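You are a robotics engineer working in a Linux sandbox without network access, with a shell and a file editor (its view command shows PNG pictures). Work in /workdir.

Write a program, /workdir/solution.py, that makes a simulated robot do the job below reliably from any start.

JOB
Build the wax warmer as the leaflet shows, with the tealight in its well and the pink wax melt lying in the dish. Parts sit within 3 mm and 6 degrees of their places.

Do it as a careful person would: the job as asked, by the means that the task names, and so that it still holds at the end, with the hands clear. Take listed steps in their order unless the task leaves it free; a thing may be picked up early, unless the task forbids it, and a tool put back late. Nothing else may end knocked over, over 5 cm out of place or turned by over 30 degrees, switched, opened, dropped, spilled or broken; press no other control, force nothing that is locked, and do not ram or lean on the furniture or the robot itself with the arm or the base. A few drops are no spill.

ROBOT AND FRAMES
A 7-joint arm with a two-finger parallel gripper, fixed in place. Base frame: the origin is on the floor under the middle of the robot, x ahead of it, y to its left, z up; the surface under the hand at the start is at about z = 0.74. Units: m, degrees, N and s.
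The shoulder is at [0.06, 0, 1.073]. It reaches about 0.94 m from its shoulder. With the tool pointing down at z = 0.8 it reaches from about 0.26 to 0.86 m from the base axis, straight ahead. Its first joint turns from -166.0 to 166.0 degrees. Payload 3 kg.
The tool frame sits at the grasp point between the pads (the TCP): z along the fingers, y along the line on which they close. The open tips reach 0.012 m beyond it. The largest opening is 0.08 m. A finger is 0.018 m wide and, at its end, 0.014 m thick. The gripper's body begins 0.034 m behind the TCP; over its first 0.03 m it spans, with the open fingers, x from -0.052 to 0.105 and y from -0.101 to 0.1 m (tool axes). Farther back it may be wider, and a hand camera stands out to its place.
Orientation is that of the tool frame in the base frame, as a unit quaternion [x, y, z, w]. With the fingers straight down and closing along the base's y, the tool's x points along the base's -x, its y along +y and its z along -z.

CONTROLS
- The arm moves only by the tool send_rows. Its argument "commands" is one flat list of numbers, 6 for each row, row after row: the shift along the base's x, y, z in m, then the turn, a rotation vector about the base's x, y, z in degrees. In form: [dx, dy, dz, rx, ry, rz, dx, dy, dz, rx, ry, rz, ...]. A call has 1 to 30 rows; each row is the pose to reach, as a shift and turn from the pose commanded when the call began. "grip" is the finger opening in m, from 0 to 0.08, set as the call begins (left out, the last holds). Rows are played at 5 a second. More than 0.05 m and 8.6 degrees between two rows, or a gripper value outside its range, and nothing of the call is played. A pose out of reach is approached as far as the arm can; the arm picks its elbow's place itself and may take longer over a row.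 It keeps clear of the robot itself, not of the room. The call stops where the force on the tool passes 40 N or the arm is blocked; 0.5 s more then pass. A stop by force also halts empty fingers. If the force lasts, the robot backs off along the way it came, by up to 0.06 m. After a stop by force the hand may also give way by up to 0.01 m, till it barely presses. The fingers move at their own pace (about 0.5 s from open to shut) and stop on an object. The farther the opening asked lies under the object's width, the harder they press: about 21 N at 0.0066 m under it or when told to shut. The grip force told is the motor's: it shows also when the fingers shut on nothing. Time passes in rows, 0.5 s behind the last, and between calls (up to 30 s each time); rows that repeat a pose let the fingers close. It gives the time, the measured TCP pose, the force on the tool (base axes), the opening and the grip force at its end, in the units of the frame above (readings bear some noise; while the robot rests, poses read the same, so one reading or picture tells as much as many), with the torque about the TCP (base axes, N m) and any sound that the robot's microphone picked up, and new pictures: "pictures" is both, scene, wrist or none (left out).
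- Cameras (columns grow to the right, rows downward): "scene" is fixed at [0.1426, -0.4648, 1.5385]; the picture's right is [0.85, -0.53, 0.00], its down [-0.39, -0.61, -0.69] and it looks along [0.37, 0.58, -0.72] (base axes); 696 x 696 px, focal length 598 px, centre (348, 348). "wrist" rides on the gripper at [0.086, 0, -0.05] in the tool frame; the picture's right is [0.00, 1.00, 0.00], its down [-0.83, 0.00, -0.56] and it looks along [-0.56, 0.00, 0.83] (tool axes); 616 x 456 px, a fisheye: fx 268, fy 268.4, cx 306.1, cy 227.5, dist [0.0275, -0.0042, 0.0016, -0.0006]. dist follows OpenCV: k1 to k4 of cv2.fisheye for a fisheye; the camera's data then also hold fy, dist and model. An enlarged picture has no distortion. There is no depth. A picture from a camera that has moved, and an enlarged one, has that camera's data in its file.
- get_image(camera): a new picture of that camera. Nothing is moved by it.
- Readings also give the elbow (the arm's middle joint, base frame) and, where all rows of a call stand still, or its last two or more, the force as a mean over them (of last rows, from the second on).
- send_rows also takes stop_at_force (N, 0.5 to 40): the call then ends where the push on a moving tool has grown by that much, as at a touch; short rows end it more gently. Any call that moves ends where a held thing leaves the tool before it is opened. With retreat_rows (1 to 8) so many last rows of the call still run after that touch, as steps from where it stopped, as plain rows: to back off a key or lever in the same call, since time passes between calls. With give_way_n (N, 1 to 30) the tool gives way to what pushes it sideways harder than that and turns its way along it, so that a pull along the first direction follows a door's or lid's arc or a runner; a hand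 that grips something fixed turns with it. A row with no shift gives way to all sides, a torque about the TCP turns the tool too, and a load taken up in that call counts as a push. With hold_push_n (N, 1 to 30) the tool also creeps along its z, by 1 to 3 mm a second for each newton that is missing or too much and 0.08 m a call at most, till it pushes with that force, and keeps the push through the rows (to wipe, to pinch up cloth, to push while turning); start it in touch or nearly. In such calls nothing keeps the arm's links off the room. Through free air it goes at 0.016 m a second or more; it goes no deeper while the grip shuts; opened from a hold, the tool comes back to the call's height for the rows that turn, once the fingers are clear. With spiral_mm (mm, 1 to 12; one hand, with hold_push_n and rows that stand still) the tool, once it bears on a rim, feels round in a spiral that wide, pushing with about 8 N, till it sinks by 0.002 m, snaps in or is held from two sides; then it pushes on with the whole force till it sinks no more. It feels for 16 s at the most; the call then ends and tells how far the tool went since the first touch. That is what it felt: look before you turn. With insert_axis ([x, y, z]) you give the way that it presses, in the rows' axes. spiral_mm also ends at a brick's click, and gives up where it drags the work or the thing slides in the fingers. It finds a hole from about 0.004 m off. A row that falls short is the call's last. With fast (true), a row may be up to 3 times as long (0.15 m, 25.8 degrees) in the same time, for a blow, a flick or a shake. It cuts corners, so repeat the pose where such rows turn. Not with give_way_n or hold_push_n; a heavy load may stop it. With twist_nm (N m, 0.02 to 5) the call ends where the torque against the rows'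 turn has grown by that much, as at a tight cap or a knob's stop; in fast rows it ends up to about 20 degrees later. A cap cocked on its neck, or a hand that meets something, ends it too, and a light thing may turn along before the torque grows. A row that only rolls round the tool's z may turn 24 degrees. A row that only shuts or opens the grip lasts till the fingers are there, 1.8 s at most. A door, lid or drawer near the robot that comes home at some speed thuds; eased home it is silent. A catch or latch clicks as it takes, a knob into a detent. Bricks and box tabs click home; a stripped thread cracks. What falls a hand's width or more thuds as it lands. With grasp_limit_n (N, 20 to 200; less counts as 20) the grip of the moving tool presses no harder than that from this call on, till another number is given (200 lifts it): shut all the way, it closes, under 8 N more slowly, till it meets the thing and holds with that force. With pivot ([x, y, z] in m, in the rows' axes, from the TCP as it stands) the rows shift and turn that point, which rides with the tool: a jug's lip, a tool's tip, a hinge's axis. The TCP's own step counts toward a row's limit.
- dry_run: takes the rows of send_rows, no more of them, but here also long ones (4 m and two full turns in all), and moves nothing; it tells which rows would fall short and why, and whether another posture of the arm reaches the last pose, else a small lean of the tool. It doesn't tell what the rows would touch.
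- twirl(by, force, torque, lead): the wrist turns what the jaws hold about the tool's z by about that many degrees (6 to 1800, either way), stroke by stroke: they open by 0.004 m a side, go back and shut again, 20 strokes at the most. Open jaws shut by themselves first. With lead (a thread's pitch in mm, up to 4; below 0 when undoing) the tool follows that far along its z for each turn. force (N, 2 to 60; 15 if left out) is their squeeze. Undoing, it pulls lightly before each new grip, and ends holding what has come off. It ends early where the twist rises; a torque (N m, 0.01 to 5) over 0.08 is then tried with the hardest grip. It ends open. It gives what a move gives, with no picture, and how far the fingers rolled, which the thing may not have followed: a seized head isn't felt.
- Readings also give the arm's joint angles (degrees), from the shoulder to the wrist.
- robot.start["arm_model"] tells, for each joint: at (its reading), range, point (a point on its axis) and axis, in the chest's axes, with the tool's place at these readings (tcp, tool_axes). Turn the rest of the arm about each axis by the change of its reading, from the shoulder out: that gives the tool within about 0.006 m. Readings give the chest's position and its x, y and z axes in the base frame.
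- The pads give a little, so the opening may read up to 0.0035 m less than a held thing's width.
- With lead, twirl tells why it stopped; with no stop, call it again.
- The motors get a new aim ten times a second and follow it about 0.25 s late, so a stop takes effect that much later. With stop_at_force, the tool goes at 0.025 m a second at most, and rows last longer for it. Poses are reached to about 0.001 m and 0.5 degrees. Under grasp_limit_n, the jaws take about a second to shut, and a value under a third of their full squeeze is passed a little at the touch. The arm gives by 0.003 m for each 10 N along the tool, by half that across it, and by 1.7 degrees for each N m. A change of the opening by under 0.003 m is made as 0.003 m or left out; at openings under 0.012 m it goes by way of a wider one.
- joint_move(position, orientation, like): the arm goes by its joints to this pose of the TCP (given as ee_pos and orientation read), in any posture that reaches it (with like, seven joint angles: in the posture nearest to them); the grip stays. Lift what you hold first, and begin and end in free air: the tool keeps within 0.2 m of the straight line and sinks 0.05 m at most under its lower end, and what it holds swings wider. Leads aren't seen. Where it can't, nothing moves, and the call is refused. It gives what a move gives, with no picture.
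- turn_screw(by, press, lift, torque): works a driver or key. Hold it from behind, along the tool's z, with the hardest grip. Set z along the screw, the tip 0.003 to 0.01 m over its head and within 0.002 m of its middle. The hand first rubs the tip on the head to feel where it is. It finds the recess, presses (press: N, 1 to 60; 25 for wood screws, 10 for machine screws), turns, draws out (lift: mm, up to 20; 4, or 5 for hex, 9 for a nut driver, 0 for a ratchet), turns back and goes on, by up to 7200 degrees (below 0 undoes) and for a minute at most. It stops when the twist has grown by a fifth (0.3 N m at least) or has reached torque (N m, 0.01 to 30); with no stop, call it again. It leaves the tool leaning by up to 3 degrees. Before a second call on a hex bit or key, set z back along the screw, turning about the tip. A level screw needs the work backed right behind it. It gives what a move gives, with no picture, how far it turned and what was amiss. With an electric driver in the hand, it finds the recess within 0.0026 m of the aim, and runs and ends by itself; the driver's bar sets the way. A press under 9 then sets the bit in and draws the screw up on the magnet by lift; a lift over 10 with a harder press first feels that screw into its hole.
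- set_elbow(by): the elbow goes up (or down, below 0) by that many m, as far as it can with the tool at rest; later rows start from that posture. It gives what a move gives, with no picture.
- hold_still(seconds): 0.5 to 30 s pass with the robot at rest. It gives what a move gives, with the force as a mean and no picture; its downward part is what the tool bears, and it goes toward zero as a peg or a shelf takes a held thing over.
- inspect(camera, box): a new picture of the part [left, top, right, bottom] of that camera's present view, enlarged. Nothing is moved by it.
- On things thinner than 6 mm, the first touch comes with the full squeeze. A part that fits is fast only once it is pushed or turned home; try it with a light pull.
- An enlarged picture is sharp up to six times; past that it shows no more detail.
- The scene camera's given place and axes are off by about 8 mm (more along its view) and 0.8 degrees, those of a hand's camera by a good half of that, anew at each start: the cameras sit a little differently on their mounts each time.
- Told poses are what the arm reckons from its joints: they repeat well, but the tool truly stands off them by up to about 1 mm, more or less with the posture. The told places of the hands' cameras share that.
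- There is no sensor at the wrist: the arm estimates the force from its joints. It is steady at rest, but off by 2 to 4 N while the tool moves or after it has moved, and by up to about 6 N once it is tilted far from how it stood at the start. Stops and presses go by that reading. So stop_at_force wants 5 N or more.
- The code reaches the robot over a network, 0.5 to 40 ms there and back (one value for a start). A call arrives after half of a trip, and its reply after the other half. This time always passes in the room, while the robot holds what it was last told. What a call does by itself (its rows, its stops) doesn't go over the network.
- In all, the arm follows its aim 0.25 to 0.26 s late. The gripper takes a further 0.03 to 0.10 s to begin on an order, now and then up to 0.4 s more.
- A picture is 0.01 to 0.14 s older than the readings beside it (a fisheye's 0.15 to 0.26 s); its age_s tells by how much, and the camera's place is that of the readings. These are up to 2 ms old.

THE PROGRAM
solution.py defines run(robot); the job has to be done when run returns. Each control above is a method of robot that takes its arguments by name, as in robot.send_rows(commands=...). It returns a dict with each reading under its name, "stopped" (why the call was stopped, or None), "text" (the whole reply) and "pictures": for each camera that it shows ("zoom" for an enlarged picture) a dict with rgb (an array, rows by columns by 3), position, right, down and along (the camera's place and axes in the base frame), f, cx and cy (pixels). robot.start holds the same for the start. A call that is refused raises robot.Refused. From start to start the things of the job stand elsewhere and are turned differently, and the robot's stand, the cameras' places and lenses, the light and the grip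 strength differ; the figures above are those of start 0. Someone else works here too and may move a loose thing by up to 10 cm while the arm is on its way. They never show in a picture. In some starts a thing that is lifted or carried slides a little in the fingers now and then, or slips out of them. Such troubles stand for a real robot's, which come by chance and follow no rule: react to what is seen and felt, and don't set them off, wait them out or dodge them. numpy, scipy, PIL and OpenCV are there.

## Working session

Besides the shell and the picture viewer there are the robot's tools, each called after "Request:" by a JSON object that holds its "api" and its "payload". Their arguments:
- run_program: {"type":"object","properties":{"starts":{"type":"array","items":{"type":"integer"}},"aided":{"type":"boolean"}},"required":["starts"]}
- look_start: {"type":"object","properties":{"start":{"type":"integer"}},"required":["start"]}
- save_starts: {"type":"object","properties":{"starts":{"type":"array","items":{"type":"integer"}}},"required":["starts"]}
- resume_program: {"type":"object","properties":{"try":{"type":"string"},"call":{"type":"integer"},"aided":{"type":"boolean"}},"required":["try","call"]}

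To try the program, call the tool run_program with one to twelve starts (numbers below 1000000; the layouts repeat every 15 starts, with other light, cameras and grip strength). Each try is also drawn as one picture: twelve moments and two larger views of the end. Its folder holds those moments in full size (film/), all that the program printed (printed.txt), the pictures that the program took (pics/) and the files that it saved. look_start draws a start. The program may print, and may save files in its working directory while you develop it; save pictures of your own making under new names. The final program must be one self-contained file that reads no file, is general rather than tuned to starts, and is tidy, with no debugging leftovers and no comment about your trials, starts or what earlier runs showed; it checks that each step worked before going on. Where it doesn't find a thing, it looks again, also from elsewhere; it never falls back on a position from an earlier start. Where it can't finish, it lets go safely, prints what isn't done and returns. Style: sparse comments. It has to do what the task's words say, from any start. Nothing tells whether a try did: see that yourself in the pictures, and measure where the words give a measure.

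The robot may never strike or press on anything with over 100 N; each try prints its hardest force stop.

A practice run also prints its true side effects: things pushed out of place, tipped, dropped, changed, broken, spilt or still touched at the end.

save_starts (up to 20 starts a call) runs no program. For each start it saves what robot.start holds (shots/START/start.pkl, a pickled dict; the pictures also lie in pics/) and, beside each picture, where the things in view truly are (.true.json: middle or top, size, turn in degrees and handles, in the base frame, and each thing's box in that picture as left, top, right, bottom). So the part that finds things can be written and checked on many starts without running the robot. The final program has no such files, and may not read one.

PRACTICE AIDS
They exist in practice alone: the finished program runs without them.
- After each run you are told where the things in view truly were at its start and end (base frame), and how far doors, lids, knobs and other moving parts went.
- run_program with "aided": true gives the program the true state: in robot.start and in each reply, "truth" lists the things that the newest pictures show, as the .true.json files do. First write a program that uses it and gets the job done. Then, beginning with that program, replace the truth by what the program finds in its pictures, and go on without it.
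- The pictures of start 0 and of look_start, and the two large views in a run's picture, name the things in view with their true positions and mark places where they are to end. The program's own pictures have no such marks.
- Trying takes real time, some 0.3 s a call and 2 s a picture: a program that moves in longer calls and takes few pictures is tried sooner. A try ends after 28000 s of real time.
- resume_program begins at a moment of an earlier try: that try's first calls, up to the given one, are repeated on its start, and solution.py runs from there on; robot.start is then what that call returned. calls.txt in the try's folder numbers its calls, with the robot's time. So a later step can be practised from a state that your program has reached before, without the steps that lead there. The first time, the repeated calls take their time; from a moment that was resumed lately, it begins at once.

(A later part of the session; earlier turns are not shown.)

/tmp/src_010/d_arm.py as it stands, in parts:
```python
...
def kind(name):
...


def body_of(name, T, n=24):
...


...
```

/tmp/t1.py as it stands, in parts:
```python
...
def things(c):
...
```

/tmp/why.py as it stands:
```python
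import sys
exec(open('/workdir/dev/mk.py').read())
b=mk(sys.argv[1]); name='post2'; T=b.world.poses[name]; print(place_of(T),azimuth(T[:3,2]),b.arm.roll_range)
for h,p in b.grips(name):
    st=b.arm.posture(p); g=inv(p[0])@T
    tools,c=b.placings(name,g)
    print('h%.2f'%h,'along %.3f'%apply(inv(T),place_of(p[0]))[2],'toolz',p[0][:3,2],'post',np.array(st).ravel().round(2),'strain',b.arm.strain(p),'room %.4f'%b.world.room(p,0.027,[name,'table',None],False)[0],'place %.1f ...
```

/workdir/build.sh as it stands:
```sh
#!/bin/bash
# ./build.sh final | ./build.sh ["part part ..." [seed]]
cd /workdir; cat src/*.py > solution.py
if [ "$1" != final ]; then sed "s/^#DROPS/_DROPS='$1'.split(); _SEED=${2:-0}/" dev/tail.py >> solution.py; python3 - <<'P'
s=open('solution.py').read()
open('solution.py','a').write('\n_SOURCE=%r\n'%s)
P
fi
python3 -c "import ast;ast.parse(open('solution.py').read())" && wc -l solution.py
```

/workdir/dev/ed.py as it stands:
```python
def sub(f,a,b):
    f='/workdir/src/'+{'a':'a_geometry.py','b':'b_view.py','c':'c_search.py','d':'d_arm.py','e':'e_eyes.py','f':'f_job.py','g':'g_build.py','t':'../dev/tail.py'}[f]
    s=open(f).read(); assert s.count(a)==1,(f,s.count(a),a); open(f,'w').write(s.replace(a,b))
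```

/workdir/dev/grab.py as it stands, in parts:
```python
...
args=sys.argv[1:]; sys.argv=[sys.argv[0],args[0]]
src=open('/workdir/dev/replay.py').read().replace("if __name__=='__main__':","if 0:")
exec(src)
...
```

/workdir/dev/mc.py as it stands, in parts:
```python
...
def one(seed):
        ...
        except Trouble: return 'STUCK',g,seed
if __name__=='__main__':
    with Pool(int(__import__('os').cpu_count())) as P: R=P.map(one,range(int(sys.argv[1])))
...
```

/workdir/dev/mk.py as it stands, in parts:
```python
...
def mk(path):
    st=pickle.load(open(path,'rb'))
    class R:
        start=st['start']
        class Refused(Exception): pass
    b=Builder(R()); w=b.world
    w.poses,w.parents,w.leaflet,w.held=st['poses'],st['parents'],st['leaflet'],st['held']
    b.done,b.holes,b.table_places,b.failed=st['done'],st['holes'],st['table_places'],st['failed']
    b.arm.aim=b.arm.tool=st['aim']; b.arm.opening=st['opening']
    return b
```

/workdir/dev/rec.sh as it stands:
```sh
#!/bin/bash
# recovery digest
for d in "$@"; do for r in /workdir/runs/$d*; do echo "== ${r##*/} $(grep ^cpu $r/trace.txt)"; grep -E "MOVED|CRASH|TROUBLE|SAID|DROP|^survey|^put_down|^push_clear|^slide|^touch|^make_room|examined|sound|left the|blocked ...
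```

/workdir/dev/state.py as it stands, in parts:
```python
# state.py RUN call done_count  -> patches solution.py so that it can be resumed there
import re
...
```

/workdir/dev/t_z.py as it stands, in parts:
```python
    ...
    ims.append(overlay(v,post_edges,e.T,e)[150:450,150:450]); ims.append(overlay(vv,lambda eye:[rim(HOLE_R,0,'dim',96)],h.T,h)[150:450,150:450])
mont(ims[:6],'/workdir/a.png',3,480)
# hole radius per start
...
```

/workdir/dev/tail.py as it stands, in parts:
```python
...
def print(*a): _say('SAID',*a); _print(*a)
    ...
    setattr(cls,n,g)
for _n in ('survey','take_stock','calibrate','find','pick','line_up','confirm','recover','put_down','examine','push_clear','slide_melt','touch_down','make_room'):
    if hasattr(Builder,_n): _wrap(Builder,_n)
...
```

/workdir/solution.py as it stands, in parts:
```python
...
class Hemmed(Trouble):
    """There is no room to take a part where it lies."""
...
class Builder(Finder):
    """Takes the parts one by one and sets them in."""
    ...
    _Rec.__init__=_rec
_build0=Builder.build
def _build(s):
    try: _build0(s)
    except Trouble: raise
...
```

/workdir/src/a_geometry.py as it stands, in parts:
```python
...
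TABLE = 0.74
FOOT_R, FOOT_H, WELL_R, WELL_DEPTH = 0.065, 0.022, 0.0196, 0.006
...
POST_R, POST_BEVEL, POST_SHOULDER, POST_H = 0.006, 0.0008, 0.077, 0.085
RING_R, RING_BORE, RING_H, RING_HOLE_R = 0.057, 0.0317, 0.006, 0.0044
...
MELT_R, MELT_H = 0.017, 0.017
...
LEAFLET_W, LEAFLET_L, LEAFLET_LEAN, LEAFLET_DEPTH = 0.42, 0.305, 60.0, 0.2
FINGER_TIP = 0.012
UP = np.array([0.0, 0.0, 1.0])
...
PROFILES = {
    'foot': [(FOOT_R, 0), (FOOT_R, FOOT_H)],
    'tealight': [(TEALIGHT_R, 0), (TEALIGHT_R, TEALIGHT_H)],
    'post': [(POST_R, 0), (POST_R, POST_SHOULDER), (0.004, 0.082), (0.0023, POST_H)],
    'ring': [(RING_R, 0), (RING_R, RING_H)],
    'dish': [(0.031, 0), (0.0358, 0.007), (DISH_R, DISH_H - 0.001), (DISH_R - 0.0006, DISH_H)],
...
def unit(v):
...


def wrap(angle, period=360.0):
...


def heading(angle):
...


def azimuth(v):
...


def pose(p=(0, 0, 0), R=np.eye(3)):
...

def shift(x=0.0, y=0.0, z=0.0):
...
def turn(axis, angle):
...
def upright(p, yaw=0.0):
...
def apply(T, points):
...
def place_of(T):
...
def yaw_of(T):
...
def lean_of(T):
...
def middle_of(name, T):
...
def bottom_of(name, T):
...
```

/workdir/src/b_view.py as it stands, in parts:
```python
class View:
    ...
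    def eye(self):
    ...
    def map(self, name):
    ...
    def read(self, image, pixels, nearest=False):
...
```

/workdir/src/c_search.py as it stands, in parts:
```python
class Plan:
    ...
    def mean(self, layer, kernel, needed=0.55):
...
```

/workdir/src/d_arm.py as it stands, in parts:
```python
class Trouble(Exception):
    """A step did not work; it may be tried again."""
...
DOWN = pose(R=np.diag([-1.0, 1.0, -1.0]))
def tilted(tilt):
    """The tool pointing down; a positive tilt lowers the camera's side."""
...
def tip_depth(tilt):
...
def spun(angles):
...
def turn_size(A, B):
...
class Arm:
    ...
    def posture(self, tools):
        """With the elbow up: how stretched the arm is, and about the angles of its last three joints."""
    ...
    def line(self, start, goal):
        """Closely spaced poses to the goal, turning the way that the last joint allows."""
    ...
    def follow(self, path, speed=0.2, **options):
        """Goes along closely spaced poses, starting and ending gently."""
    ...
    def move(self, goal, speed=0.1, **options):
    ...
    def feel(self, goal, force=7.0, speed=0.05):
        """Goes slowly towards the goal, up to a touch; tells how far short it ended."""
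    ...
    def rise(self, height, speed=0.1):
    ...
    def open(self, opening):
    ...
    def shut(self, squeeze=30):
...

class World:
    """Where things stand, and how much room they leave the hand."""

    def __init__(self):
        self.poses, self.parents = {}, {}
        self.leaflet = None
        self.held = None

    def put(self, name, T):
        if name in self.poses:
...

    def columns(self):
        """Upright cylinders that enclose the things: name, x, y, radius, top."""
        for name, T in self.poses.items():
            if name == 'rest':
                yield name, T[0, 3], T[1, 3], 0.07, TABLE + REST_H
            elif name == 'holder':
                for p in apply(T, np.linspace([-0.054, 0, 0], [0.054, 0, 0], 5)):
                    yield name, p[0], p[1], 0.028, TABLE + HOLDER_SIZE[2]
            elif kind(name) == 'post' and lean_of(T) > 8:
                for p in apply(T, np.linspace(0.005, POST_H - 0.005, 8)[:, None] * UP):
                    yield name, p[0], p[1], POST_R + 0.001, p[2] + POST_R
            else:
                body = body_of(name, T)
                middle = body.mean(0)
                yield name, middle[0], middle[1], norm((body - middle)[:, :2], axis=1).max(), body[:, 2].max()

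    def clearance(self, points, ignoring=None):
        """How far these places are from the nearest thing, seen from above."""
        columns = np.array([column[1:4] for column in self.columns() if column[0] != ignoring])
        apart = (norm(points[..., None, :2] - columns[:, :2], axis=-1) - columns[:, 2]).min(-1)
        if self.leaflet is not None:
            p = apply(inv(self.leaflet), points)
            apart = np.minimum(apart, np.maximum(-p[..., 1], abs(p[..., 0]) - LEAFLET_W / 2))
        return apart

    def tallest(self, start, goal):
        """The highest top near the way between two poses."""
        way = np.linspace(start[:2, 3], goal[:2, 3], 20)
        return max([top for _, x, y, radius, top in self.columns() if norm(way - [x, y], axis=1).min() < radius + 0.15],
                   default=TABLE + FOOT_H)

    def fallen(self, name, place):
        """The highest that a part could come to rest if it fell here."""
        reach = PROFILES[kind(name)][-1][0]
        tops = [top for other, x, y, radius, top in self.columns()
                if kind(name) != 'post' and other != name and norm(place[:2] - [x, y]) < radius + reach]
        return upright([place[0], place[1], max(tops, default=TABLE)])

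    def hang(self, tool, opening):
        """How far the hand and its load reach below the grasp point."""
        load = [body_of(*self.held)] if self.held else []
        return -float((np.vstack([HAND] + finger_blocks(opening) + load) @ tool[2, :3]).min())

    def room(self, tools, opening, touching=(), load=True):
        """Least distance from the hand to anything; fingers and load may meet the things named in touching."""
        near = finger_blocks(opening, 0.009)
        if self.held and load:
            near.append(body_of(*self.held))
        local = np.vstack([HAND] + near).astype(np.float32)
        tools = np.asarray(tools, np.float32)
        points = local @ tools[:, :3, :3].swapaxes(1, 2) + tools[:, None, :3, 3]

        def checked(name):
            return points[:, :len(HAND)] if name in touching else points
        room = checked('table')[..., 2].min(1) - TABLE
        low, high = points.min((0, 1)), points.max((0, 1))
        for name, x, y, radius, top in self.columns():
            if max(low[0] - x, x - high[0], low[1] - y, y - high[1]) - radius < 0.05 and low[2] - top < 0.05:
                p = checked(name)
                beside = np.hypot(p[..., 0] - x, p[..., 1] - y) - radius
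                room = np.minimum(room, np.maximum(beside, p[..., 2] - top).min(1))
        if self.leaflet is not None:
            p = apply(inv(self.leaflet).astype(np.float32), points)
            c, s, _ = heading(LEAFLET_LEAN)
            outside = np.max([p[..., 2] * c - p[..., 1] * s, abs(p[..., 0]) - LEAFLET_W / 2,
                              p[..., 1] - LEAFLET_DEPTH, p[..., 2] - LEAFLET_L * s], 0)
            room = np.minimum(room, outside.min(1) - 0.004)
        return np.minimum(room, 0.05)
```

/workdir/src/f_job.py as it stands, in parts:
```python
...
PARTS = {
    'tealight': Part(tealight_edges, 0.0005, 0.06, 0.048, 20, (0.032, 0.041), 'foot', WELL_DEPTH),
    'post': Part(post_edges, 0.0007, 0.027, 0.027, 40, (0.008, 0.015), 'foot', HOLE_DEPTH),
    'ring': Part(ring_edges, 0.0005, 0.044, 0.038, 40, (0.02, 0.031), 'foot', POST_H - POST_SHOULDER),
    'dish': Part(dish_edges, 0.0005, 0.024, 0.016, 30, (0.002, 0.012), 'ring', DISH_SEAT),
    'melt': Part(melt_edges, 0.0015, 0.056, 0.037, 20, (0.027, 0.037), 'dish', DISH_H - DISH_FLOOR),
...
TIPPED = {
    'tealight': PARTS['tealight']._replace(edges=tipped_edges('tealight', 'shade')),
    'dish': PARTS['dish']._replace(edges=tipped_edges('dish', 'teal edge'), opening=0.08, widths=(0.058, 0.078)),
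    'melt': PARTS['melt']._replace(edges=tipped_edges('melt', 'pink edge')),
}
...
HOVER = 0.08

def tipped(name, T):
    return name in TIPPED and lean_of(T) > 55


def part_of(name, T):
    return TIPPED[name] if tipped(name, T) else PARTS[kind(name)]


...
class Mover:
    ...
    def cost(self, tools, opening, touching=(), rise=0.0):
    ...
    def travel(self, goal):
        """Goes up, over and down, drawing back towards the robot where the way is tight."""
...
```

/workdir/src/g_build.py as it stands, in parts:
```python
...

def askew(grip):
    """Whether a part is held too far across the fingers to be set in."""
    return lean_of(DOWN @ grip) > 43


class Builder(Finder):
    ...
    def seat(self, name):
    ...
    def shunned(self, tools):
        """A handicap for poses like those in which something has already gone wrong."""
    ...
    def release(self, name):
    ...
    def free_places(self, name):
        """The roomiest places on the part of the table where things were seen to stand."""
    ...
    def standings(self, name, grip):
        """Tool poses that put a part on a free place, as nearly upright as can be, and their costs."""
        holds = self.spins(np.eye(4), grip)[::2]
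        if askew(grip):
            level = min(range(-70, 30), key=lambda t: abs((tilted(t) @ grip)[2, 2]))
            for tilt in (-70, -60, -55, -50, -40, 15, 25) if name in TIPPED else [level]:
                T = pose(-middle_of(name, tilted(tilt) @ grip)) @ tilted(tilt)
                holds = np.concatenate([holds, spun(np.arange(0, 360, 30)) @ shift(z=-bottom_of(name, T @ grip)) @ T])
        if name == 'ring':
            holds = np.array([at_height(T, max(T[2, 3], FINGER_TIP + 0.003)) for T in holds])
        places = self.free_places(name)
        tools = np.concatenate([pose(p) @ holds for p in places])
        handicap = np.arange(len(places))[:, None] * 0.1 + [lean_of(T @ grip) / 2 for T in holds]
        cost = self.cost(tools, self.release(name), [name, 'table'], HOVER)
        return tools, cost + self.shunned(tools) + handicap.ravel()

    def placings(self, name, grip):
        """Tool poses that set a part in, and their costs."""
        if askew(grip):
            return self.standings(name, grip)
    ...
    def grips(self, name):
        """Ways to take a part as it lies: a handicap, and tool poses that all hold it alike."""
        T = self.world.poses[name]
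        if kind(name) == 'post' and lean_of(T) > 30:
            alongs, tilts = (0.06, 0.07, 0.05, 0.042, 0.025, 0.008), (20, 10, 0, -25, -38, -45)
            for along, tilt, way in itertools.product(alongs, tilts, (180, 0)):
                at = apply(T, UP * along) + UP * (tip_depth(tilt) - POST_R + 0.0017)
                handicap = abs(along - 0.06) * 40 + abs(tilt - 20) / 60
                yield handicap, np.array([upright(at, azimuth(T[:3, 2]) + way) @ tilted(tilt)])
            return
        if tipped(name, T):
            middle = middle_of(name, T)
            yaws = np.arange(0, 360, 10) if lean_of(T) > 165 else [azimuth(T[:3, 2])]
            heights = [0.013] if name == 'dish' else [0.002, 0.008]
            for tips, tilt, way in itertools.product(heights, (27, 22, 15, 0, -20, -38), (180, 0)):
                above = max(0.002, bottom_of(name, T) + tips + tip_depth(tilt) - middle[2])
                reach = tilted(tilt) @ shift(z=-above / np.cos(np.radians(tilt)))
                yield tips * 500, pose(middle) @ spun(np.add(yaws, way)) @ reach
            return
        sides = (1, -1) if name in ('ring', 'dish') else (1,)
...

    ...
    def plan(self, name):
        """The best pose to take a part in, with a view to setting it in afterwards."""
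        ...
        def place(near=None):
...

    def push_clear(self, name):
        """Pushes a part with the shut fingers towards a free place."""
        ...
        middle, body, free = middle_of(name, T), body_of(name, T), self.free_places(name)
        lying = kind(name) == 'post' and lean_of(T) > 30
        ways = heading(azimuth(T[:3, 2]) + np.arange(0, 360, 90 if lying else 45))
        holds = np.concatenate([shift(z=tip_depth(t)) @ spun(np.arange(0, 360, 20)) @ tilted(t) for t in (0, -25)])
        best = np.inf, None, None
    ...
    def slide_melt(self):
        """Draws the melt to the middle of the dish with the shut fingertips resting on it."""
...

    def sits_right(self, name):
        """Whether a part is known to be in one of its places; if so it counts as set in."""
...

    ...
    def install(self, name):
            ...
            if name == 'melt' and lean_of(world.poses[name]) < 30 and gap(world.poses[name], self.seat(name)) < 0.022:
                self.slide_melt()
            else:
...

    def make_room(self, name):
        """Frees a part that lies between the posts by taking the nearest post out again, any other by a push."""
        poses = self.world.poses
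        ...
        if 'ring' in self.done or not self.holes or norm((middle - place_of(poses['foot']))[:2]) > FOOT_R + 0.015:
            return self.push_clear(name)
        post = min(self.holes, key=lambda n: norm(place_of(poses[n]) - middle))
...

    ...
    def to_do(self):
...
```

```bash
cd /workdir && python3 - <<'P'
exec(open('dev/ed.py').read())
s=open('src/d_arm.py').read()
a=s.index("    def columns(self):"); b=s.index("    def hang(self")
s=s[:a]+'''    def columns(self):
        """The upright columns that enclose the things."""
        for name, T in self.poses.items():
            body = body_of(name, T)
            if name in ('holder', 'rest'):
                half = apply(inv(T), body).max(0)[:2]
                yield Column(name, place_of(T), yaw_of(T), half, 0.001, body[:, 2].max())
            elif kind(name) == 'post' and lean_of(T) > 8:
                for p in apply(T, np.linspace(0.005, POST_H - 0.005, 8)[:, None] * UP):
                    yield Column(name, p, 0.0, (0, 0), POST_R + 0.001, p[2] + POST_R)
            else:
                middle = body.mean(0)
                yield Column(name, middle, 0.0, (0, 0), norm((body - middle)[:, :2], axis=1).max(), body[:, 2].max())

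    def clearance(self, points, ignoring=None):
        """How far these places are from the nearest thing, seen from above."""
        apart = np.min([column.distance(points) for column in self.columns() if column.name != ignoring], 0)
        if self.leaflet is not None:
            p = apply(inv(self.leaflet), points)
            apart = np.minimum(apart, np.maximum(-p[..., 1], abs(p[..., 0]) - LEAFLET_W / 2))
        return apart

    def tallest(self, start, goal):
        """The highest top near the way between two poses."""
        way = np.linspace(place_of(start), place_of(goal), 20)
        tops = [column.top for column in self.columns() if column.distance(way).min() < 0.15]
        return max(tops, default=TABLE + FOOT_H)

    def fallen(self, name, place):
        """The highest that a part could come to rest if it fell here."""
        reach = PROFILES[kind(name)][-1][0]
        tops = [column.top for column in self.columns()
                if kind(name) != 'post' and column.name != name and column.distance(place) < reach]
        return upright([place[0], place[1], max(tops, default=TABLE)])

'''+s[b:]
open('src/d_arm.py','w').write(s)
sub('d', '''        for name, x, y, radius, top in self.columns():
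            if max(low[0] - x, x - high[0], low[1] - y, y - high[1]) - radius < 0.05 and low[2] - top < 0.05:
                p = checked(name)
                beside = np.hypot(p[..., 0] - x, p[..., 1] - y) - radius
                room = np.minimum(room, np.maximum(beside, p[..., 2] - top).min(1))
''', '''        for column in self.columns():
            away = np.maximum(low - column.middle, column.middle - high)[:2].max() - column.radius - norm(column.half)
            if away < 0.05 and low[2] - column.top < 0.05:
                p = checked(column.name)
                room = np.minimum(room, np.maximum(column.distance(p), p[..., 2] - column.top).min(1))
''')
sub('d', '''class World:
''', '''class Column(namedtuple('Column', 'name middle yaw half radius top')):
    """Stands on a rectangle of these half sides, widened all round by the radius."""

    def distance(self, points):
        x, y = points[..., 0] - float(self.middle[0]), points[..., 1] - float(self.middle[1])
        if any(self.half):
            c, s, _ = heading(self.yaw)
            x, y = np.maximum(abs(x * c + y * s) - self.half[0], 0), np.maximum(abs(y * c - x * s) - self.half[1], 0)
        return np.hypot(x, y) - self.radius


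class World:
''')
sub('f', '''def part_of(name, T):
    return TIPPED[name] if tipped(name, T) else PARTS[kind(name)]
''', '''def toppled(name, T):
    return kind(name) == 'post' and lean_of(T) > 30


def part_of(name, T):
    return TIPPED[kind(name)] if tipped(name, T) or toppled(name, T) else PARTS[kind(name)]
''')
sub('f', '''def tipped(name, T):
    return name in TIPPED and lean_of(T) > 55
''', '''def tipped(name, T):
    return name in ('tealight', 'dish', 'melt') and lean_of(T) > 55
''')
sub('f', '''    'dish': PARTS['dish']._replace(''', '''    'post': PARTS['post']._replace(opening=0.02),
    'dish': PARTS['dish']._replace(''')
sub('g', "        if kind(name) == 'post' and lean_of(T) > 30:\n", "        if toppled(name, T):\n")
sub('g', """        lying = kind(name) == 'post' and lean_of(T) > 30
        ways = heading(azimuth(T[:3, 2]) + np.arange(0, 360, 90 if lying else 45))
""", """        ways = heading(azimuth(T[:3, 2]) + np.arange(0, 360, 90 if toppled(name, T) else 45))
""")
sub('g', "if name in TIPPED else [level]:", "if name in ('tealight', 'dish', 'melt') else [level]:")
sub('g', """        cost = self.cost(tools, self.release(name), [name, 'table'], HOVER)
        return""", """        cost = self.cost(tools, self.release(name), [name, 'table'], HOVER)
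        if kind(name) == 'post':
            # A lying post can be stood up best if its tip points away from the robot.
            axes, outward = (tools @ grip)[:, :2, 2], unit(place_of(tools)[:, :2])
            cost += 4 * (norm(axes, axis=1) - np.sum(axes * outward, 1))
        return""")
P
grep -n "TIPPED\|columns()" src/*.py; export OMP_NUM_THREADS=1 OPENBLAS_NUM_THREADS=1; python3 /tmp/why.py /tmp/s63.pkl | head -1; time python3 dev/mc.py 120
```

```text
src/d_arm.py:252:        apart = np.min([column.distance(points) for column in self.columns() if column.name != ignoring], 0)
src/d_arm.py:261:        tops = [column.top for column in self.columns() if column.distance(way).min() < 0.15]
src/d_arm.py:267:        tops = [column.top for column in self.columns()
src/d_arm.py:289:        for column in self.columns():
src/f_job.py:15:TIPPED = {
src/f_job.py:47:    return TIPPED[kind(name)] if tipped(name, T) or toppled(name, T) else PARTS[kind(name)]
[0.532 0.32  0.746] 80.15293344241141 [-209.0, 119.0]
Counter({'stand': 56, 'lay+stand': 23, 'push': 20, 'LAY+LAY': 20, 'STUCK': 1})
[('LAY+LAY', 12), ('LAY+LAY', 25), ('LAY+LAY', 34), ('LAY+LAY', 38), ('LAY+LAY', 42), ('LAY+LAY', 44), ('LAY+LAY', 52), ('LAY+LAY', 53), ('LAY+LAY', 54), ('LAY+LAY', 58), ('LAY+LAY', 66), ('LAY+LAY', 72), ('LAY+LAY', 74), ('LAY+LAY', 78), ('LAY+LAY', 86), ('LAY+LAY', 94), ('STUCK', 95), ('LAY+LAY', 96), ('LAY+LAY', 104), ('LAY+LAY', 108), ('LAY+LAY', 116)]Exception ignored on flushing sys.stdout:
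BrokenPipeError: [Errno 32] Broken pipe

real	0m55.911s
user	1m47.738s
sys	0m0.752s
```

```bash
cd /workdir && cat > /tmp/why2.py <<'P'
exec(open('/workdir/dev/mk.py').read())
for f in ('/tmp/s63.pkl','/tmp/s60.pkl'):
    b=mk(f); w=b.world; b.failed=[]
    P=b.free_places('post2'); print(f,P[:,:2].round(2).tolist(), w.clearance(P,'post2'))
    p0=P[0]
    for rel in range(-180,180,30):
        T=upright(p0+UP*POST_R,azimuth(p0)+rel)@turn('y',90)@shift(z=-POST_H/2); w.poses['post2']=T
        try:
            p=b.plan('post2'); g=inv(p)@T; tools,c=b.standings('post2',g); T2=tools[c.argmin()]@g
            print(rel,'lean %.0f'%lean_of(T2),'rel2 %.0f'%wrap(azimuth(T2[:3,2])-azimuth(place_of(T2))),'cost %.1f'%c.min(),'along %.3f'%apply(inv(T),place_of(p))[2],np.array(b.arm.posture(p)))
        except Hemmed: print(rel,'hemmed')
P
python3 /tmp/why2.py
```

```text
/tmp/s63.pkl [[0.68, 0.49], [0.67, 0.43], [0.58, 0.36], [0.61, 0.4], [0.62, 0.46], [0.62, 0.1]] [0.12  0.097 0.06  0.063 0.065 0.046]
-180 lean 0 rel2 4 cost 2.5 along 0.060 [ 0.888  2.643 19.307  4.882]
-150 lean 0 rel2 -149 cost 2.5 along 0.060 [  0.902  21.881  25.847 -46.689]
-120 lean 0 rel2 100 cost 1.6 along 0.070 [  0.934  27.076  41.346 -80.991]
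-90 lean 0 rel2 167 cost 3.8 along 0.070 [  0.99   11.336  62.026 -96.857]
-60 lean 90 rel2 -3 cost 45.2 along 0.042 [ 0.97  11.528 51.427 71.025]
-30 lean 90 rel2 -6 cost 45.1 along 0.050 [ 0.962  7.728 44.786 38.161]
0 lean 90 rel2 -6 cost 45.1 along 0.050 [ 0.957  0.674 41.651  3.047]
30 lean 90 rel2 -6 cost 45.1 along 0.050 [  0.96    6.725  43.898 -32.374]
60 lean 90 rel2 -3 cost 45.2 along 0.042 [  0.967  11.238  49.734 -65.839]
90 lean 90 rel2 -3 cost 45.2 along 0.060 [  0.989  11.413  61.298 -93.692]
120 lean 0 rel2 125 cost 1.6 along 0.070 [ 0.943 26.585 44.743 85.324]
150 lean 0 rel2 94 cost 2.5 along 0.060 [ 0.907 23.829 28.131 53.421]
/tmp/s60.pkl [[0.4, 0.25], [0.47, 0.27], [0.47, 0.21], [0.45, 0.16], [0.5, 0.25], [0.62, -0.14]] [0.181 0.117 0.099 0.103 0.082 0.082]
-180 lean 90 rel2 -51 cost 48.6 along 0.060 [ 0.589  2.495 43.364  1.862]
-150 lean 90 rel2 -51 cost 48.6 along 0.060 [  0.583  14.966  41.894 -10.799]
-120 lean 0 rel2 -126 cost 0.2 along 0.060 [   0.506   95.182   16.154 -130.811]
-90 lean 0 rel2 32 cost 0.2 along 0.060 [   0.532   58.912   23.529 -143.626]
-60 lean 0 rel2 -145 cost 0.2 along 0.060 [   0.564   34.868   31.149 -152.486]
-30 lean 0 rel2 -142 cost 0.2 along 0.060 [   0.595   16.925   37.19  -164.207]
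0 lean 0 rel2 -138 cost 0.2 along 0.060 [   0.61     2.064   39.866 -177.946]
30 lean 0 rel2 -45 cost 2.3 along 0.070 [ 0.706 13.471 63.472 -9.723]
60 lean 0 rel2 138 cost 2.3 along 0.070 [  0.654  31.481  55.613 -18.614]
90 lean 0 rel2 -39 cost 2.3 along 0.070 [  0.584  55.623  45.336 -22.488]
120 lean 0 rel2 87 cost 2.3 along 0.070 [  0.524  89.186  36.512 -20.677]
150 lean 0 rel2 -76 cost 2.3 along 0.070 [  0.495 129.679  30.832 -13.131]
```

```bash
cd /workdir && python3 - <<'P'
exec(open('dev/ed.py').read())
sub('g', """        if kind(name) == 'post':
            # A lying post can be stood up best if its tip points away from the robot.
            axes, outward = (tools @ grip)[:, :2, 2], unit(place_of(tools)[:, :2])
            cost += 4 * (norm(axes, axis=1) - np.sum(axes * outward, 1))
""", """        if kind(name) == 'post' and askew(grip):
            # A post that cannot be stood up yet is laid so that the next grip can do it.
            next_grips = np.array([across_post(T) for T in holds @ grip])
            next_cost = self.cost(np.concatenate([pose(p) @ next_grips for p in places]), 0.02, [name, 'table'], HOVER)
            cost += np.where((tools @ grip)[:, 2, 2] < 0.9, np.minimum(next_cost, 12), 0)
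""")
sub('g', """                at = apply(T, UP * along) + UP * (tip_depth(tilt) - POST_R + 0.0017)
                handicap = abs(along - 0.06) * 40 + abs(tilt - 20) / 60
                yield handicap, np.array([upright(at, azimuth(T[:3, 2]) + way) @ tilted(tilt)])
""", """                yield abs(along - 0.06) * 40 + abs(tilt - 20) / 60, across_post(T, along, tilt, way)[None]
""")
sub('g', '''def askew(grip):
''', '''def across_post(T, along=0.06, tilt=20, way=180):
    """The tool's pose for taking a post that lies at T."""
    at = apply(T, UP * along) + UP * (tip_depth(tilt) - POST_R + 0.0017)
    return upright(at, azimuth(T[:3, 2]) + way) @ tilted(tilt)


def askew(grip):
''')
P
export OMP_NUM_THREADS=1 OPENBLAS_NUM_THREADS=1; time python3 dev/mc.py 200
```

```text
Counter({'stand': 87, 'lay+stand': 70, 'push': 40, 'STUCK': 3})
[('STUCK', 95), ('STUCK', 161), ('STUCK', 171)]
real	2m21.444s
user	4m33.310s
sys	0m0.988s
```

```bash
cd /workdir && cat > /tmp/why3.py <<'P'
import sys; sys.argv=['x','0']
src=open('/workdir/dev/mc.py').read().split("if __name__")[0].replace("    try:\n        p=b.plan","    return b\n    try:\n        p=b.plan")
exec(src)
def draw(b,extra=()):
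    im=np.full((420,420,3),255,np.uint8); c=middle_of('post2',b.world.poses['post2'])
    for n,T in b.world.poses.items():
        pts=((body_of(n,T)-c)[:,:2]*[1,-1]*1100+210).astype(np.int32); cv2.polylines(im,[cv2.convexHull(pts)],True,(0,0,255) if n=='post2' else (0,0,0),1); cv2.putText(im,n,tuple(int(v) for v in pts.mean(0)),0,.35,(200,0,0))
    return im
ims=[draw(one(s)) for s in (95,161,171)]
cv2.imwrite('/workdir/a.png',np.hstack(ims))
P
python3 /tmp/why3.py
```

```text
(no output)
```

View /workdir/a.png

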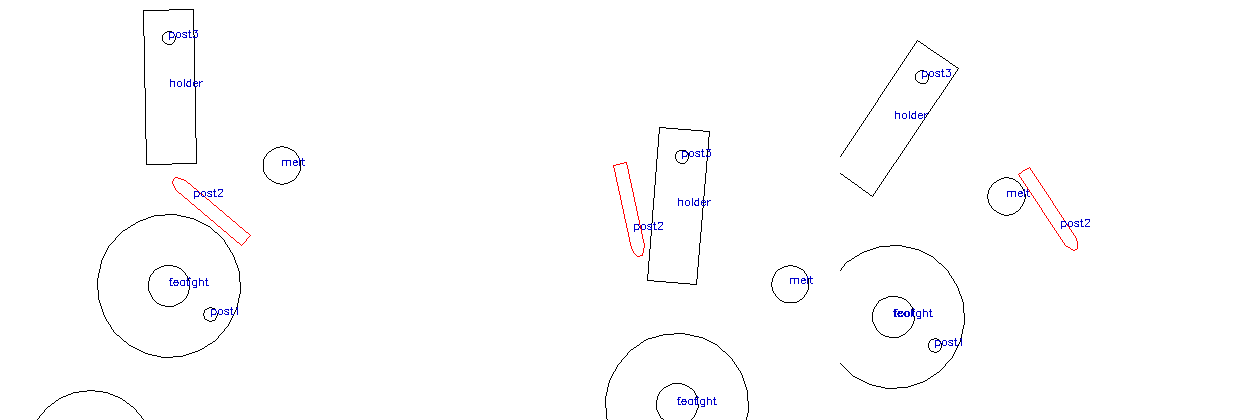

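```bash
cd /workdir && python3 - <<'P'
exec(open('dev/ed.py').read())
s=open('src/g_build.py').read()
a=s.index("    def push_clear(self, name):"); b=s.index("    def sits_right(self")
s=s[:a]+'''    def ways_out(self, name):
        """Shifts of a part that run into nothing, each with a cost by how far it ends from a free place."""
        world, T = self.world, self.world.poses[name]
        body, free = body_of(name, T), self.free_places(name)
        least = min(world.clearance(body, name).min(), 0.002) - 0.002
        for angle, length in itertools.product(range(0, 360, 90 if toppled(name, T) else 45), (0.018, 0.04, 0.07)):
            way = heading(azimuth(T[:3, 2]) + angle) * length
            if world.clearance(body + np.linspace(0.3, 1, 4)[:, None, None] * way, name).min() >= least:
                yield way, 100 * norm((free - middle_of(name, T) - way)[:, :2], axis=1).min()

    def best_stroke(self, name, strokes):
        """Of these (cost, fingertips' place, stroke), the best for the shut fingers: the tool's pose and the stroke."""
        tilts = (0, -25) if name not in self.to_do[-1:] else (0,)
        holds = np.concatenate([shift(z=tip_depth(t)) @ spun(np.arange(0, 360, 20)) @ tilted(t) for t in tilts])
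        best = np.inf, None, None
        for handicap, start, stroke in strokes:
            tools = pose(start) @ holds
            cost = np.max([self.cost(pose(stroke * t) @ tools, 0, [name, 'table'], HOVER) for t in (0, 0.5, 1)], 0)
            cost += self.shunned(tools) + handicap
            best = min(best, (cost.min(), tools[cost.argmin()], stroke), key=lambda option: option[0])
        return best[1:]

    def move_clear(self, name):
        """Pushes a part towards a free place; a post with no room behind it is drawn out lengthwise."""
        T = self.world.poses[name]
        middle, bottom = middle_of(name, T), max(bottom_of(name, T), TABLE)
        body, pushes, drags = body_of(name, T) - middle, [], []
        for (way, cost), aside in itertools.product(self.ways_out(name), (0, -0.008, 0.008, -0.032, 0.032)):
            ahead, side = unit(way), np.cross(UP, unit(way))
            if abs(aside) <= (body @ side).max() + 0.003 and bottom < TABLE + 0.03:
                start = middle + ahead * ((body @ ahead).min() - 0.02) + side * aside
                pushes.append((cost + 50 * abs(aside), np.r_[start[:2], bottom + 0.003], way + ahead * 0.008))
            if toppled(name, T) and abs(ahead @ T[:3, 2]) > 0.98:
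                drags.append((cost + 50 * abs(aside), middle + T[:3, 2] * aside + UP * POST_R, way))
        for strokes, act in ((pushes, self.push), (drags, self.drag)):
            tool, stroke = self.best_stroke(name, strokes)
            if tool is not None:
                self.failed.append(tool)
                return act(name, tool, stroke)
        raise Trouble(f'the {kind(name)} cannot be moved clear')

    def push(self, name, tool, stroke):
        arm, world = self.arm, self.world
        arm.shut()
        self.travel(shift(z=HOVER) @ tool)
        if arm.feel(tool) < 0.002:
            arm.feel(pose(stroke) @ tool)
            world.put(name, pose(place_of(arm.aim) - place_of(tool) - unit(stroke) * 0.008) @ world.poses[name])
            arm.move(pose(-unit(stroke) * 0.004) @ arm.aim)

    def drag(self, name, tool, stroke):
        """Draws a part along with the shut fingertips resting on it."""
        arm, world = self.arm, self.world
        arm.shut()
        self.travel(shift(z=0.03) @ tool)
        arm.feel(shift(z=0.003) @ tool)
        arm.feel(shift(z=-0.004) @ tool, 5, 0.003)
        arm.follow(arm.line(arm.aim, pose(stroke) @ arm.aim), 0.005, hold_push_n=5)
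        arm.rise(0.04, 0.05)
        world.put(name, pose(stroke) @ world.poses[name])

    def centre_melt(self):
        T = self.world.poses['melt']
        tools = pose(place_of(T) + UP * (MELT_H + FINGER_TIP)) @ spun(np.arange(0, 360, 15)) @ DOWN
        cost = self.cost(tools, 0, self.done + ['melt'], HOVER) + turn_size(tools, self.arm.aim) / 150
        self.drag('melt', tools[cost.argmin()], (place_of(self.seat('melt')) - place_of(T)) * [1, 1, 0])
        self.arm.open(PARTS['melt'].release)

'''+s[b:]
s=s.replace("""        tilts = (0, -25) if name not in self.to_do[-1:] else (0,)
        holds = np.concatenate([shift(z=tip_depth(t)) @ spun(np.arange(0, 360, 20)) @ tilted(t) for t in tilts])
""","""        holds = np.concatenate([shift(z=tip_depth(t)) @ spun(np.arange(0, 360, 20)) @ tilted(t) for t in tilts])
""").replace("def best_stroke(self, name, strokes):","def best_stroke(self, name, strokes, tilts):").replace("""        for strokes, act in ((pushes, self.push), (drags, self.drag)):
            tool, stroke = self.best_stroke(name, strokes)
""","""        for act, strokes, tilts in ((self.push, pushes, (0, -25)), (self.drag, drags, (0,))):
            tool, stroke = self.best_stroke(name, strokes, tilts)
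""").replace("self.slide_melt()","self.centre_melt()").replace("self.push_clear(name)","self.move_clear(name)").replace("any other by a push.","any other by moving it.")
open('src/g_build.py','w').write(s)
P
sed -i "s/'push_clear','slide_melt'/'move_clear','push','drag','centre_melt'/" dev/tail.py
sed -i 's/\^push_clear|\^slide/^push|^drag|^centre_melt/' dev/rec.sh
cat > dev/mc.py <<'P'
# Monte Carlo: lying posts near holder / foot; follow idealised steps until the post stands
import sys
exec(open('/workdir/dev/mk.py').read())
from multiprocessing import Pool
def boxd(P,p,hx,hy):
    q=abs(apply(inv(P),p)[...,:2])-[hx,hy]; return norm(np.maximum(q,0),axis=-1)+np.minimum(q.max(-1),0)
def true_gap(w,T):
    p=apply(T,np.linspace(0.002,POST_H-0.002,18)[:,None]*UP); d=[boxd(w.poses['holder'],p,.07,.0225).min()]
    for n,r in dict(foot=FOOT_R,melt=MELT_R,dish=.036,ring=RING_R).items(): d.append(norm(p[:,:2]-w.poses[n][:2,3],axis=1).min()-r)
    return min(d)-POST_R
def setup(seed):
    rng=np.random.default_rng(seed); b=mk(['/tmp/s63.pkl','/tmp/s60.pkl'][seed%2]); w=b.world; b.failed=[]
    h=w.poses['holder']; w.put('holder',h@turn('z',rng.uniform(-40,40)))
    while True:
        t=rng.uniform(0,1); m=place_of(h)*(1-t)+place_of(w.poses['foot'])*t+rng.normal(0,.06,3); m[2]=TABLE+POST_R
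        T=upright(m,rng.uniform(0,360))@turn('y',90)@shift(z=-POST_H/2); g=true_gap(w,T)
        if g>0.0005 and (g<.004 or rng.random()<.15): break
    w.poses['post2']=T
    return b
def one(seed):
    b=setup(seed); w=b.world; steps=[]
    def mv(tag,lead):
        def f(name,tool,stroke):
            T=w.poses[name]; m=middle_of(name,T); off=np.cross(unit(stroke),place_of(tool)-m)[2]
            R=pose(m)@turn('z',-np.sign(off)*min(60,norm(stroke)/.05*57))@pose(-m) if tag=='push' and abs(off)>.02 else np.eye(4)
            steps.append(tag); w.poses[name]=pose((stroke-unit(stroke)*lead)*(1 if R[0,0]==1 else .35))@R@T
        return f
    b.push,b.drag=mv('push',.008),mv('drag',0)
    for _ in range(9):
        T=w.poses['post2']
        try:
            p=b.plan('post2'); tools,c=b.standings('post2',inv(p)@T); w.poses['post2']=T=tools[c.argmin()]@inv(p)@T
            if lean_of(T)<10: return '+'.join(steps+['stand']),seed
            steps.append('lay')
        except Hemmed:
            try: b.move_clear('post2')
            except Trouble: return '+'.join(steps+['STUCK']),seed
    return '+'.join(steps+['LONG']),seed
if __name__=='__main__':
    with Pool(2) as P: R=P.map(one,range(int(sys.argv[1])),1)
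    from collections import Counter
    print(Counter(r[0] for r in R)); print([r for r in R if 'stand' not in r[0]])
P
export OMP_NUM_THREADS=1 OPENBLAS_NUM_THREADS=1; time python3 dev/mc.py 200; grep -n "DROP on\|^find post2\|^examine post2" runs/032_start63/trace.txt | head -4; grep -A6 "DROP on purpose row 7" runs/032_start63/trace.txt | cut -c1-150
```

```text
Counter({'stand': 87, 'lay+stand': 70, 'push+stand': 13, 'push+lay+stand': 10, 'push+push+push+push+push+push+push+push+push+LONG': 4, 'push+push+push+push+push+stand': 2, 'push+push+lay+stand': 2, 'drag+push+drag+push+drag+push+drag+push+drag+LONG': 2, 'push+push+stand': 1, 'push+drag+push+push+push+push+push+push+lay+LONG': 1, 'push+drag+push+lay+stand': 1, 'push+push+push+lay+stand': 1, 'push+drag+push+drag+push+drag+push+drag+push+LONG': 1, 'push+drag+push+drag+push+stand': 1, 'push+push+push+push+STUCK': 1, 'drag+lay+stand': 1, 'push+push+push+push+lay+stand': 1, 'push+push+push+push+push+push+push+lay+stand': 1})
[('push+drag+push+push+push+push+push+push+lay+LONG', 5), ('push+push+push+push+push+push+push+push+push+LONG', 70), ('drag+push+drag+push+drag+push+drag+push+drag+LONG', 95), ('push+push+push+push+push+push+push+push+push+LONG', 120), ('push+push+push+push+push+push+push+push+push+LONG', 134), ('push+drag+push+drag+push+drag+push+drag+push+LONG', 151), ('push+push+push+push+STUCK', 160), ('push+push+push+push+push+push+push+push+push+LONG', 169), ('drag+push+drag+push+drag+push+drag+push+drag+LONG', 171)]
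38:DROP on purpose row 17 20
122:DROP on purpose row 7 15
128:find post2
129:examine post2
DROP on purpose row 7 15
  #75 t129 rows15  [546.4 262.3 913.8] F [-1.1 -1.7  0.4] w0.0 
TROUBLE Dropped it slipped out of the fingers
recover post2
  #76 t130 rows2 {'grip': 0.027} [546.4 262.3 913.8] F [-1.1 -1.8  0.5] w27.0 
  #77 t133 rows9  [546.5 263.1 953.8] F [-0.6 -1.2  0. ] w27.0 
find post2
real	3m1.471s
user	5m57.287s
sys	0m1.115s
```

```bash
cd /workdir && python3 - <<'P'
s=open('src/g_build.py').read()
a=s.index("    def ways_out(self, name):"); b=s.index("    def push(self")
s=s[:a]+'''    def ways_out(self, name):
        """Shifts of a part that run into nothing, each with a cost that is low if it ends free to be taken."""
        world, T = self.world, self.world.poses[name]
        body, free = body_of(name, T), self.free_places(name)
        picks = np.concatenate([tools[::3] for _, tools in self.grips(name)])
        least = min(world.clearance(body, name).min(), 0.002) - 0.002
        for angle, length in itertools.product(range(0, 360, 90 if toppled(name, T) else 45), (0.018, 0.04, 0.07, 0.1)):
            way = heading(azimuth(T[:3, 2]) + angle) * length
            if world.clearance(body + np.linspace(0.15, 1, 7)[:, None, None] * way, name).min() >= least:
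                taking = self.cost(pose(way) @ picks, part_of(name, T).opening, [name, 'table'], HOVER).min()
                yield way, min(2 * taking, 30) + 100 * norm((free - middle_of(name, T) - way)[:, :2], axis=1).min()

    def move_clear(self, name):
        """Pushes a part towards a free place; a post with no room behind it is drawn out lengthwise."""
        T = self.world.poses[name]
        middle, bottom = middle_of(name, T), max(bottom_of(name, T), TABLE)
        body, moves = body_of(name, T) - middle, []
        for (way, cost), aside in itertools.product(self.ways_out(name), (0, -0.008, 0.008, -0.032, 0.032)):
            ahead, side = unit(way), np.cross(UP, unit(way))
            if abs(aside) <= (body @ side).max() + 0.003 and bottom < TABLE + 0.03:
                start = np.r_[(middle + ahead * ((body @ ahead).min() - 0.02) + side * aside)[:2], bottom + 0.003]
                moves += [(cost + 200 * abs(aside), self.push, start, way + ahead * 0.008, tilt) for tilt in (0, -25)]
            if toppled(name, T) and abs(ahead @ T[:3, 2]) > 0.98:
                moves.append((cost + 8 + 50 * abs(aside), self.drag, middle + ahead * aside + UP * POST_R, way, 0))
        best, chosen = np.inf, None
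        for handicap, act, start, stroke, tilt in sorted(moves, key=lambda move: move[0]):
            if handicap < best:
                tools = pose(start + UP * tip_depth(tilt)) @ spun(np.arange(0, 360, 20)) @ tilted(tilt)
                cost = np.max([self.cost(pose(stroke * t) @ tools, 0, [name, 'table'], HOVER) for t in (0, 0.5, 1)], 0)
                cost += self.shunned(tools) + handicap
                if cost.min() < best:
                    best, chosen = cost.min(), (act, tools[cost.argmin()], stroke)
        if chosen is None:
            raise Trouble(f'the {kind(name)} cannot be moved clear')
        act, tool, stroke = chosen
        self.failed.append(tool)
        act(name, tool, stroke)

'''+s[b:]
open('src/g_build.py','w').write(s)
P
export OMP_NUM_THREADS=1 OPENBLAS_NUM_THREADS=1; time python3 dev/mc.py 200
```

```text
Counter({'stand': 87, 'lay+stand': 70, 'push+stand': 20, 'push+lay+stand': 13, 'drag+lay+stand': 5, 'drag+stand': 3, 'drag+push+drag+push+drag+push+drag+push+drag+LONG': 1, 'push+push+push+lay+stand': 1})
[('drag+push+drag+push+drag+push+drag+push+drag+LONG', 95)]
real	2m37.733s
user	5m10.522s
sys	0m1.076s
```

```bash
cd /workdir && sed -n 76,86p runs/032_start63/calls.txt | cut -c1-140; ./build.sh stop_ring && python3 dev/state.py 032_start63 90 2 && python3 - <<'P'
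s=open('solution.py').read()
s=s.replace("if abs(aside) <= (body @ side).max() + 0.003 and bottom < TABLE + 0.03:","if 0:",1)
s=s.replace("\n_build0=Builder.build\n","""
_pl0=Builder.plan; _ONCE=[1]
def _pl(s,name):
    if _ONCE: _ONCE.pop(); raise Hemmed('forced')
    return _pl0(s,name)
Builder.plan=_pl
_build0=Builder.build
""",1)
open('solution.py','w').write(s)
P
```

```text
76 125.0 s send_rows
77 126.9 s send_rows
78 127.9 s send_rows
79 129.2 s send_rows
80 130.3 s send_rows
81 132.7 s send_rows
82 133.8 s send_rows
83 133.8 s get_image
84 138.0 s send_rows
85 138.1 s get_image
86 140.5 s send_rows
2279 solution.py
{'foot': array([566., 191., 740.]), 'tealight': array([566., 192., 756.]), 'holder': array([502., 388., 740.]), 'ring': array([609.,  -2., 752.]), 'dish': array([ 580., -191.,  740.]), 'melt': array([651., 321., 740.]), 'rest': array([609.,  -2., 740.]), 'post1': array([610., 177., 747.]), 'post2': array([556., 236., 740.]), 'post3': array([527., 426., 746.])}
```

Request:
{"api": "resume_program", "payload": {"try": "032_start63", "call": 81, "aided": true}}

```text
start 63: the program ran to its end; ended at 688 s after 373 calls; force stops 0; side effects: none; picture: runs/033_start63/film.png
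truly, at the start (base frame, m): warmer foot middle [0.566, 0.191, 0.751], turned 132.0 degrees; brass post middle [0.527, 0.427, 0.788], turned -123.0 degrees; brass post middle [0.502, 0.389, 0.788], turned -123.0 degrees; brass post middle [0.478, 0.351, 0.788], turned -123.0 degrees; tealight middle [0.681, 0.488, 0.748], turned -67.0 degrees; dish ring middle [0.609, -0.002, 0.755], turned -74.0 degrees; wax dish middle [0.58, -0.191, 0.755], turned 6.0 degrees; wax melt middle [0.651, 0.321, 0.748], turned 22.0 degrees; ring rest middle [0.609, -0.002, 0.746], turned -94.0 degrees
truly, at the end (base frame, m): warmer foot middle [0.566, 0.191, 0.751], turned 132.0 degrees; brass post middle [0.573, 0.298, 0.783], turned -115.0 degrees; brass post middle [0.556, 0.236, 0.789], turned -91.0 degrees; brass post middle [0.61, 0.177, 0.789], turned -143.0 degrees; tealight middle [0.566, 0.192, 0.764], turned -26.0 degrees; dish ring middle [0.609, -0.002, 0.755], turned -74.0 degrees; wax dish middle [0.58, -0.191, 0.755], turned 6.0 degrees; wax melt middle [0.651, 0.321, 0.748], turned 22.0 degrees; post holder middle [0.503, 0.389, 0.751], turned -123.0 degrees; leaflet middle [0.891, 0.164, 0.873], turned -90.0 degrees; ring rest middle [0.609, -0.002, 0.746], turned -94.0 degrees
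Stopped: the post did not go in. Not set in: post3, ring, dish, melt.
```

```bash
cd /workdir && N=70 dev/rec.sh 033; grep -A32 "^drag" runs/033_start63/trace.txt | cut -c1-200 | head -50
```

```text
== 033_start63 cpu 25 calls 371
survey
ex True [532.1 320.6 746. ] lean 90.0 yaw 80
TROUBLE Hemmed forced
make_room post2
drag post2
ex True [524.5 281.1 746. ] lean 90.0 yaw 80
put_down
touch_down
ex True [531.  298.8 746. ] lean 90.0 yaw -0
put_down
touch_down
ex True [622.1 103.  740. ] lean 0.0 yaw 0
TROUBLE Missed the post did not go in
touch_down
3 TROUBLE Missed the post did not go in
put_down
touch_down
ex True [572.1 298.7 740. ] lean 0.0 yaw 0
3 TROUBLE Missed the post did not go in
put_down
touch_down
ex True [572.8 298.8 740. ] lean 0.0 yaw 0
3 TROUBLE Missed the post did not go in
put_down
touch_down
ex True [572.2 298.5 740. ] lean 0.0 yaw -0
2 TROUBLE Missed the post did not go in
SAID Stopped: the post did not go in. Not set in: post3, ring, dish, melt.
put_down
touch_down
drag post2
  #21 t167 rows5 {'grip': 0.0, 'grasp_limit_n': 30} [540.8 362.  885.5] F [-0.5 -1.4  1.1] w0.0 
  #22 t171 rows17  [534.  330.1 794. ] F [ 0.2 -1.1 -0.6] w0.0 
  #23 t172 rows5 {'stop_at_force': 7.0} [534.6 330.5 766.6] F [-0.6 -1.   0.3] w0.0 
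  #24 t175 rows14 {'stop_at_force': 5} [534.5 330.2 764. ] F [ 0.1 -0.2  1.1] w0.0 stopped in row 11: force
  #25 t182 rows30 {'hold_push_n': 5} [529.9 303.4 763.9] F [-1.1  1.3  4.6] w0.0 
  #26 t185 rows14 {'hold_push_n': 5} [527.3 291.5 764. ] F [-0.7  0.1  5.9] w0.0 
  #27 t187 rows9  [526.7 290.2 801.4] F [ 0.7 -1.1  1.2] w0.0 
  #28 t190 rows9  [526.6 289.9 841.3] F [ 0.7 -2.   0.4] w0.0 
find post2
examine post2
  #29 t191 rows6  [531.7 321.8 883.8] F [-0.4 -0.5  0.5] w0.0 
  #31 t196 rows18  [531.9 321.8 883.7] F [-1.4  0.1  0. ] w0.0 
    joint fit20 0.99 [524.7 281.5 746. ] lean 91.1 yaw -100 brass post ERR[ 0.3  0.3 -0.8] tilt90
    joint fit22 0.99 [524.7 281.5 746. ] lean 91.1 yaw -100 brass post ERR[ 0.3  0.3 -0.8] tilt90
    joint fit24 0.98 [524.7 281.5 746. ] lean 91.1 yaw -11 brass post ERR[ 0.3  0.3 -0.8] tilt90
    joint fit26 0.62 [539.9 363.  742.6] lean 87.0 yaw -10 brass post ERR[ 0.  -1.7 -1.2] tilt90
  #33 t198 rows3  [532.  321.7 883.7] F [-1.3 -0.1  0.1] w0.0 
  #35 t202 rows18  [531.8 321.8 883.4] F [-0.4 -0.2  0.7] w0.0 
    joint fit28 1.00 [524.5 281.1 746.3] lean 90.3 yaw -100 brass post ERR[-0.2 -0.   0.1] tilt90
    joint fit30 1.00 [524.5 281.1 746.3] lean 90.3 yaw -100 brass post ERR[-0.2 -0.   0.1] tilt90
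    joint fit32 1.00 [524.5 281.1 746.3] lean 90.3 yaw -10 brass post ERR[-0.2 -0.   0.1] tilt90
    joint fit34 0.54 [538.8 363.4 745.3] lean 89.1 yaw -10 brass post ERR[-0.5 -1.5 -0.1] tilt90
    examined True [524.5 281.1 746. ] lean 90.0 yaw 80
pick post2
  #37 t204 rows2 {'grip': 0.02} [531.7 321.8 883.4] F [-0.6 -0.3  0.8] w20.0 
  #38 t209 rows18  [525.  287.3 831.1] F [-0.6 -0.9  0.7] w20.0 
    fit36 @39 fit post zoom q1.00 e1.00 n186 [524.5 281.4 745.9] lean 90.0 yaw -95 d[-0.   0.3 -0.1] ERR[-0.2  0.2 -0.1] tilt90
  #40 t212 rows8  [525.6 287.6 769.5] F [-0.4  0.1 -0.1] w20.0 
    fit37 @41 fit post zoom q1.00 e1.00 n176 [524.6 281.7 745.7] lean 90.0 yaw 161 d[ 0.1  0.4 -0.2] ERR[-0.1  0.6 -0.3] tilt90
  #42 t213 rows3  [525.6 287.6 769.5] F [-0.3  0.   0. ] w20.0 
  #43 t215 rows4 {'stop_at_force': 7.0} [525.6 288.4 752.3] F [-0.5 -1.9  0.3] w20.0 stopped in row 4: force
  #44 t217 rows5 {'grip': 0.0, 'grasp_limit_n': 40} [525.6 288.5 752.3] F [-0.3 -1.9  0.1] w11.3 
```

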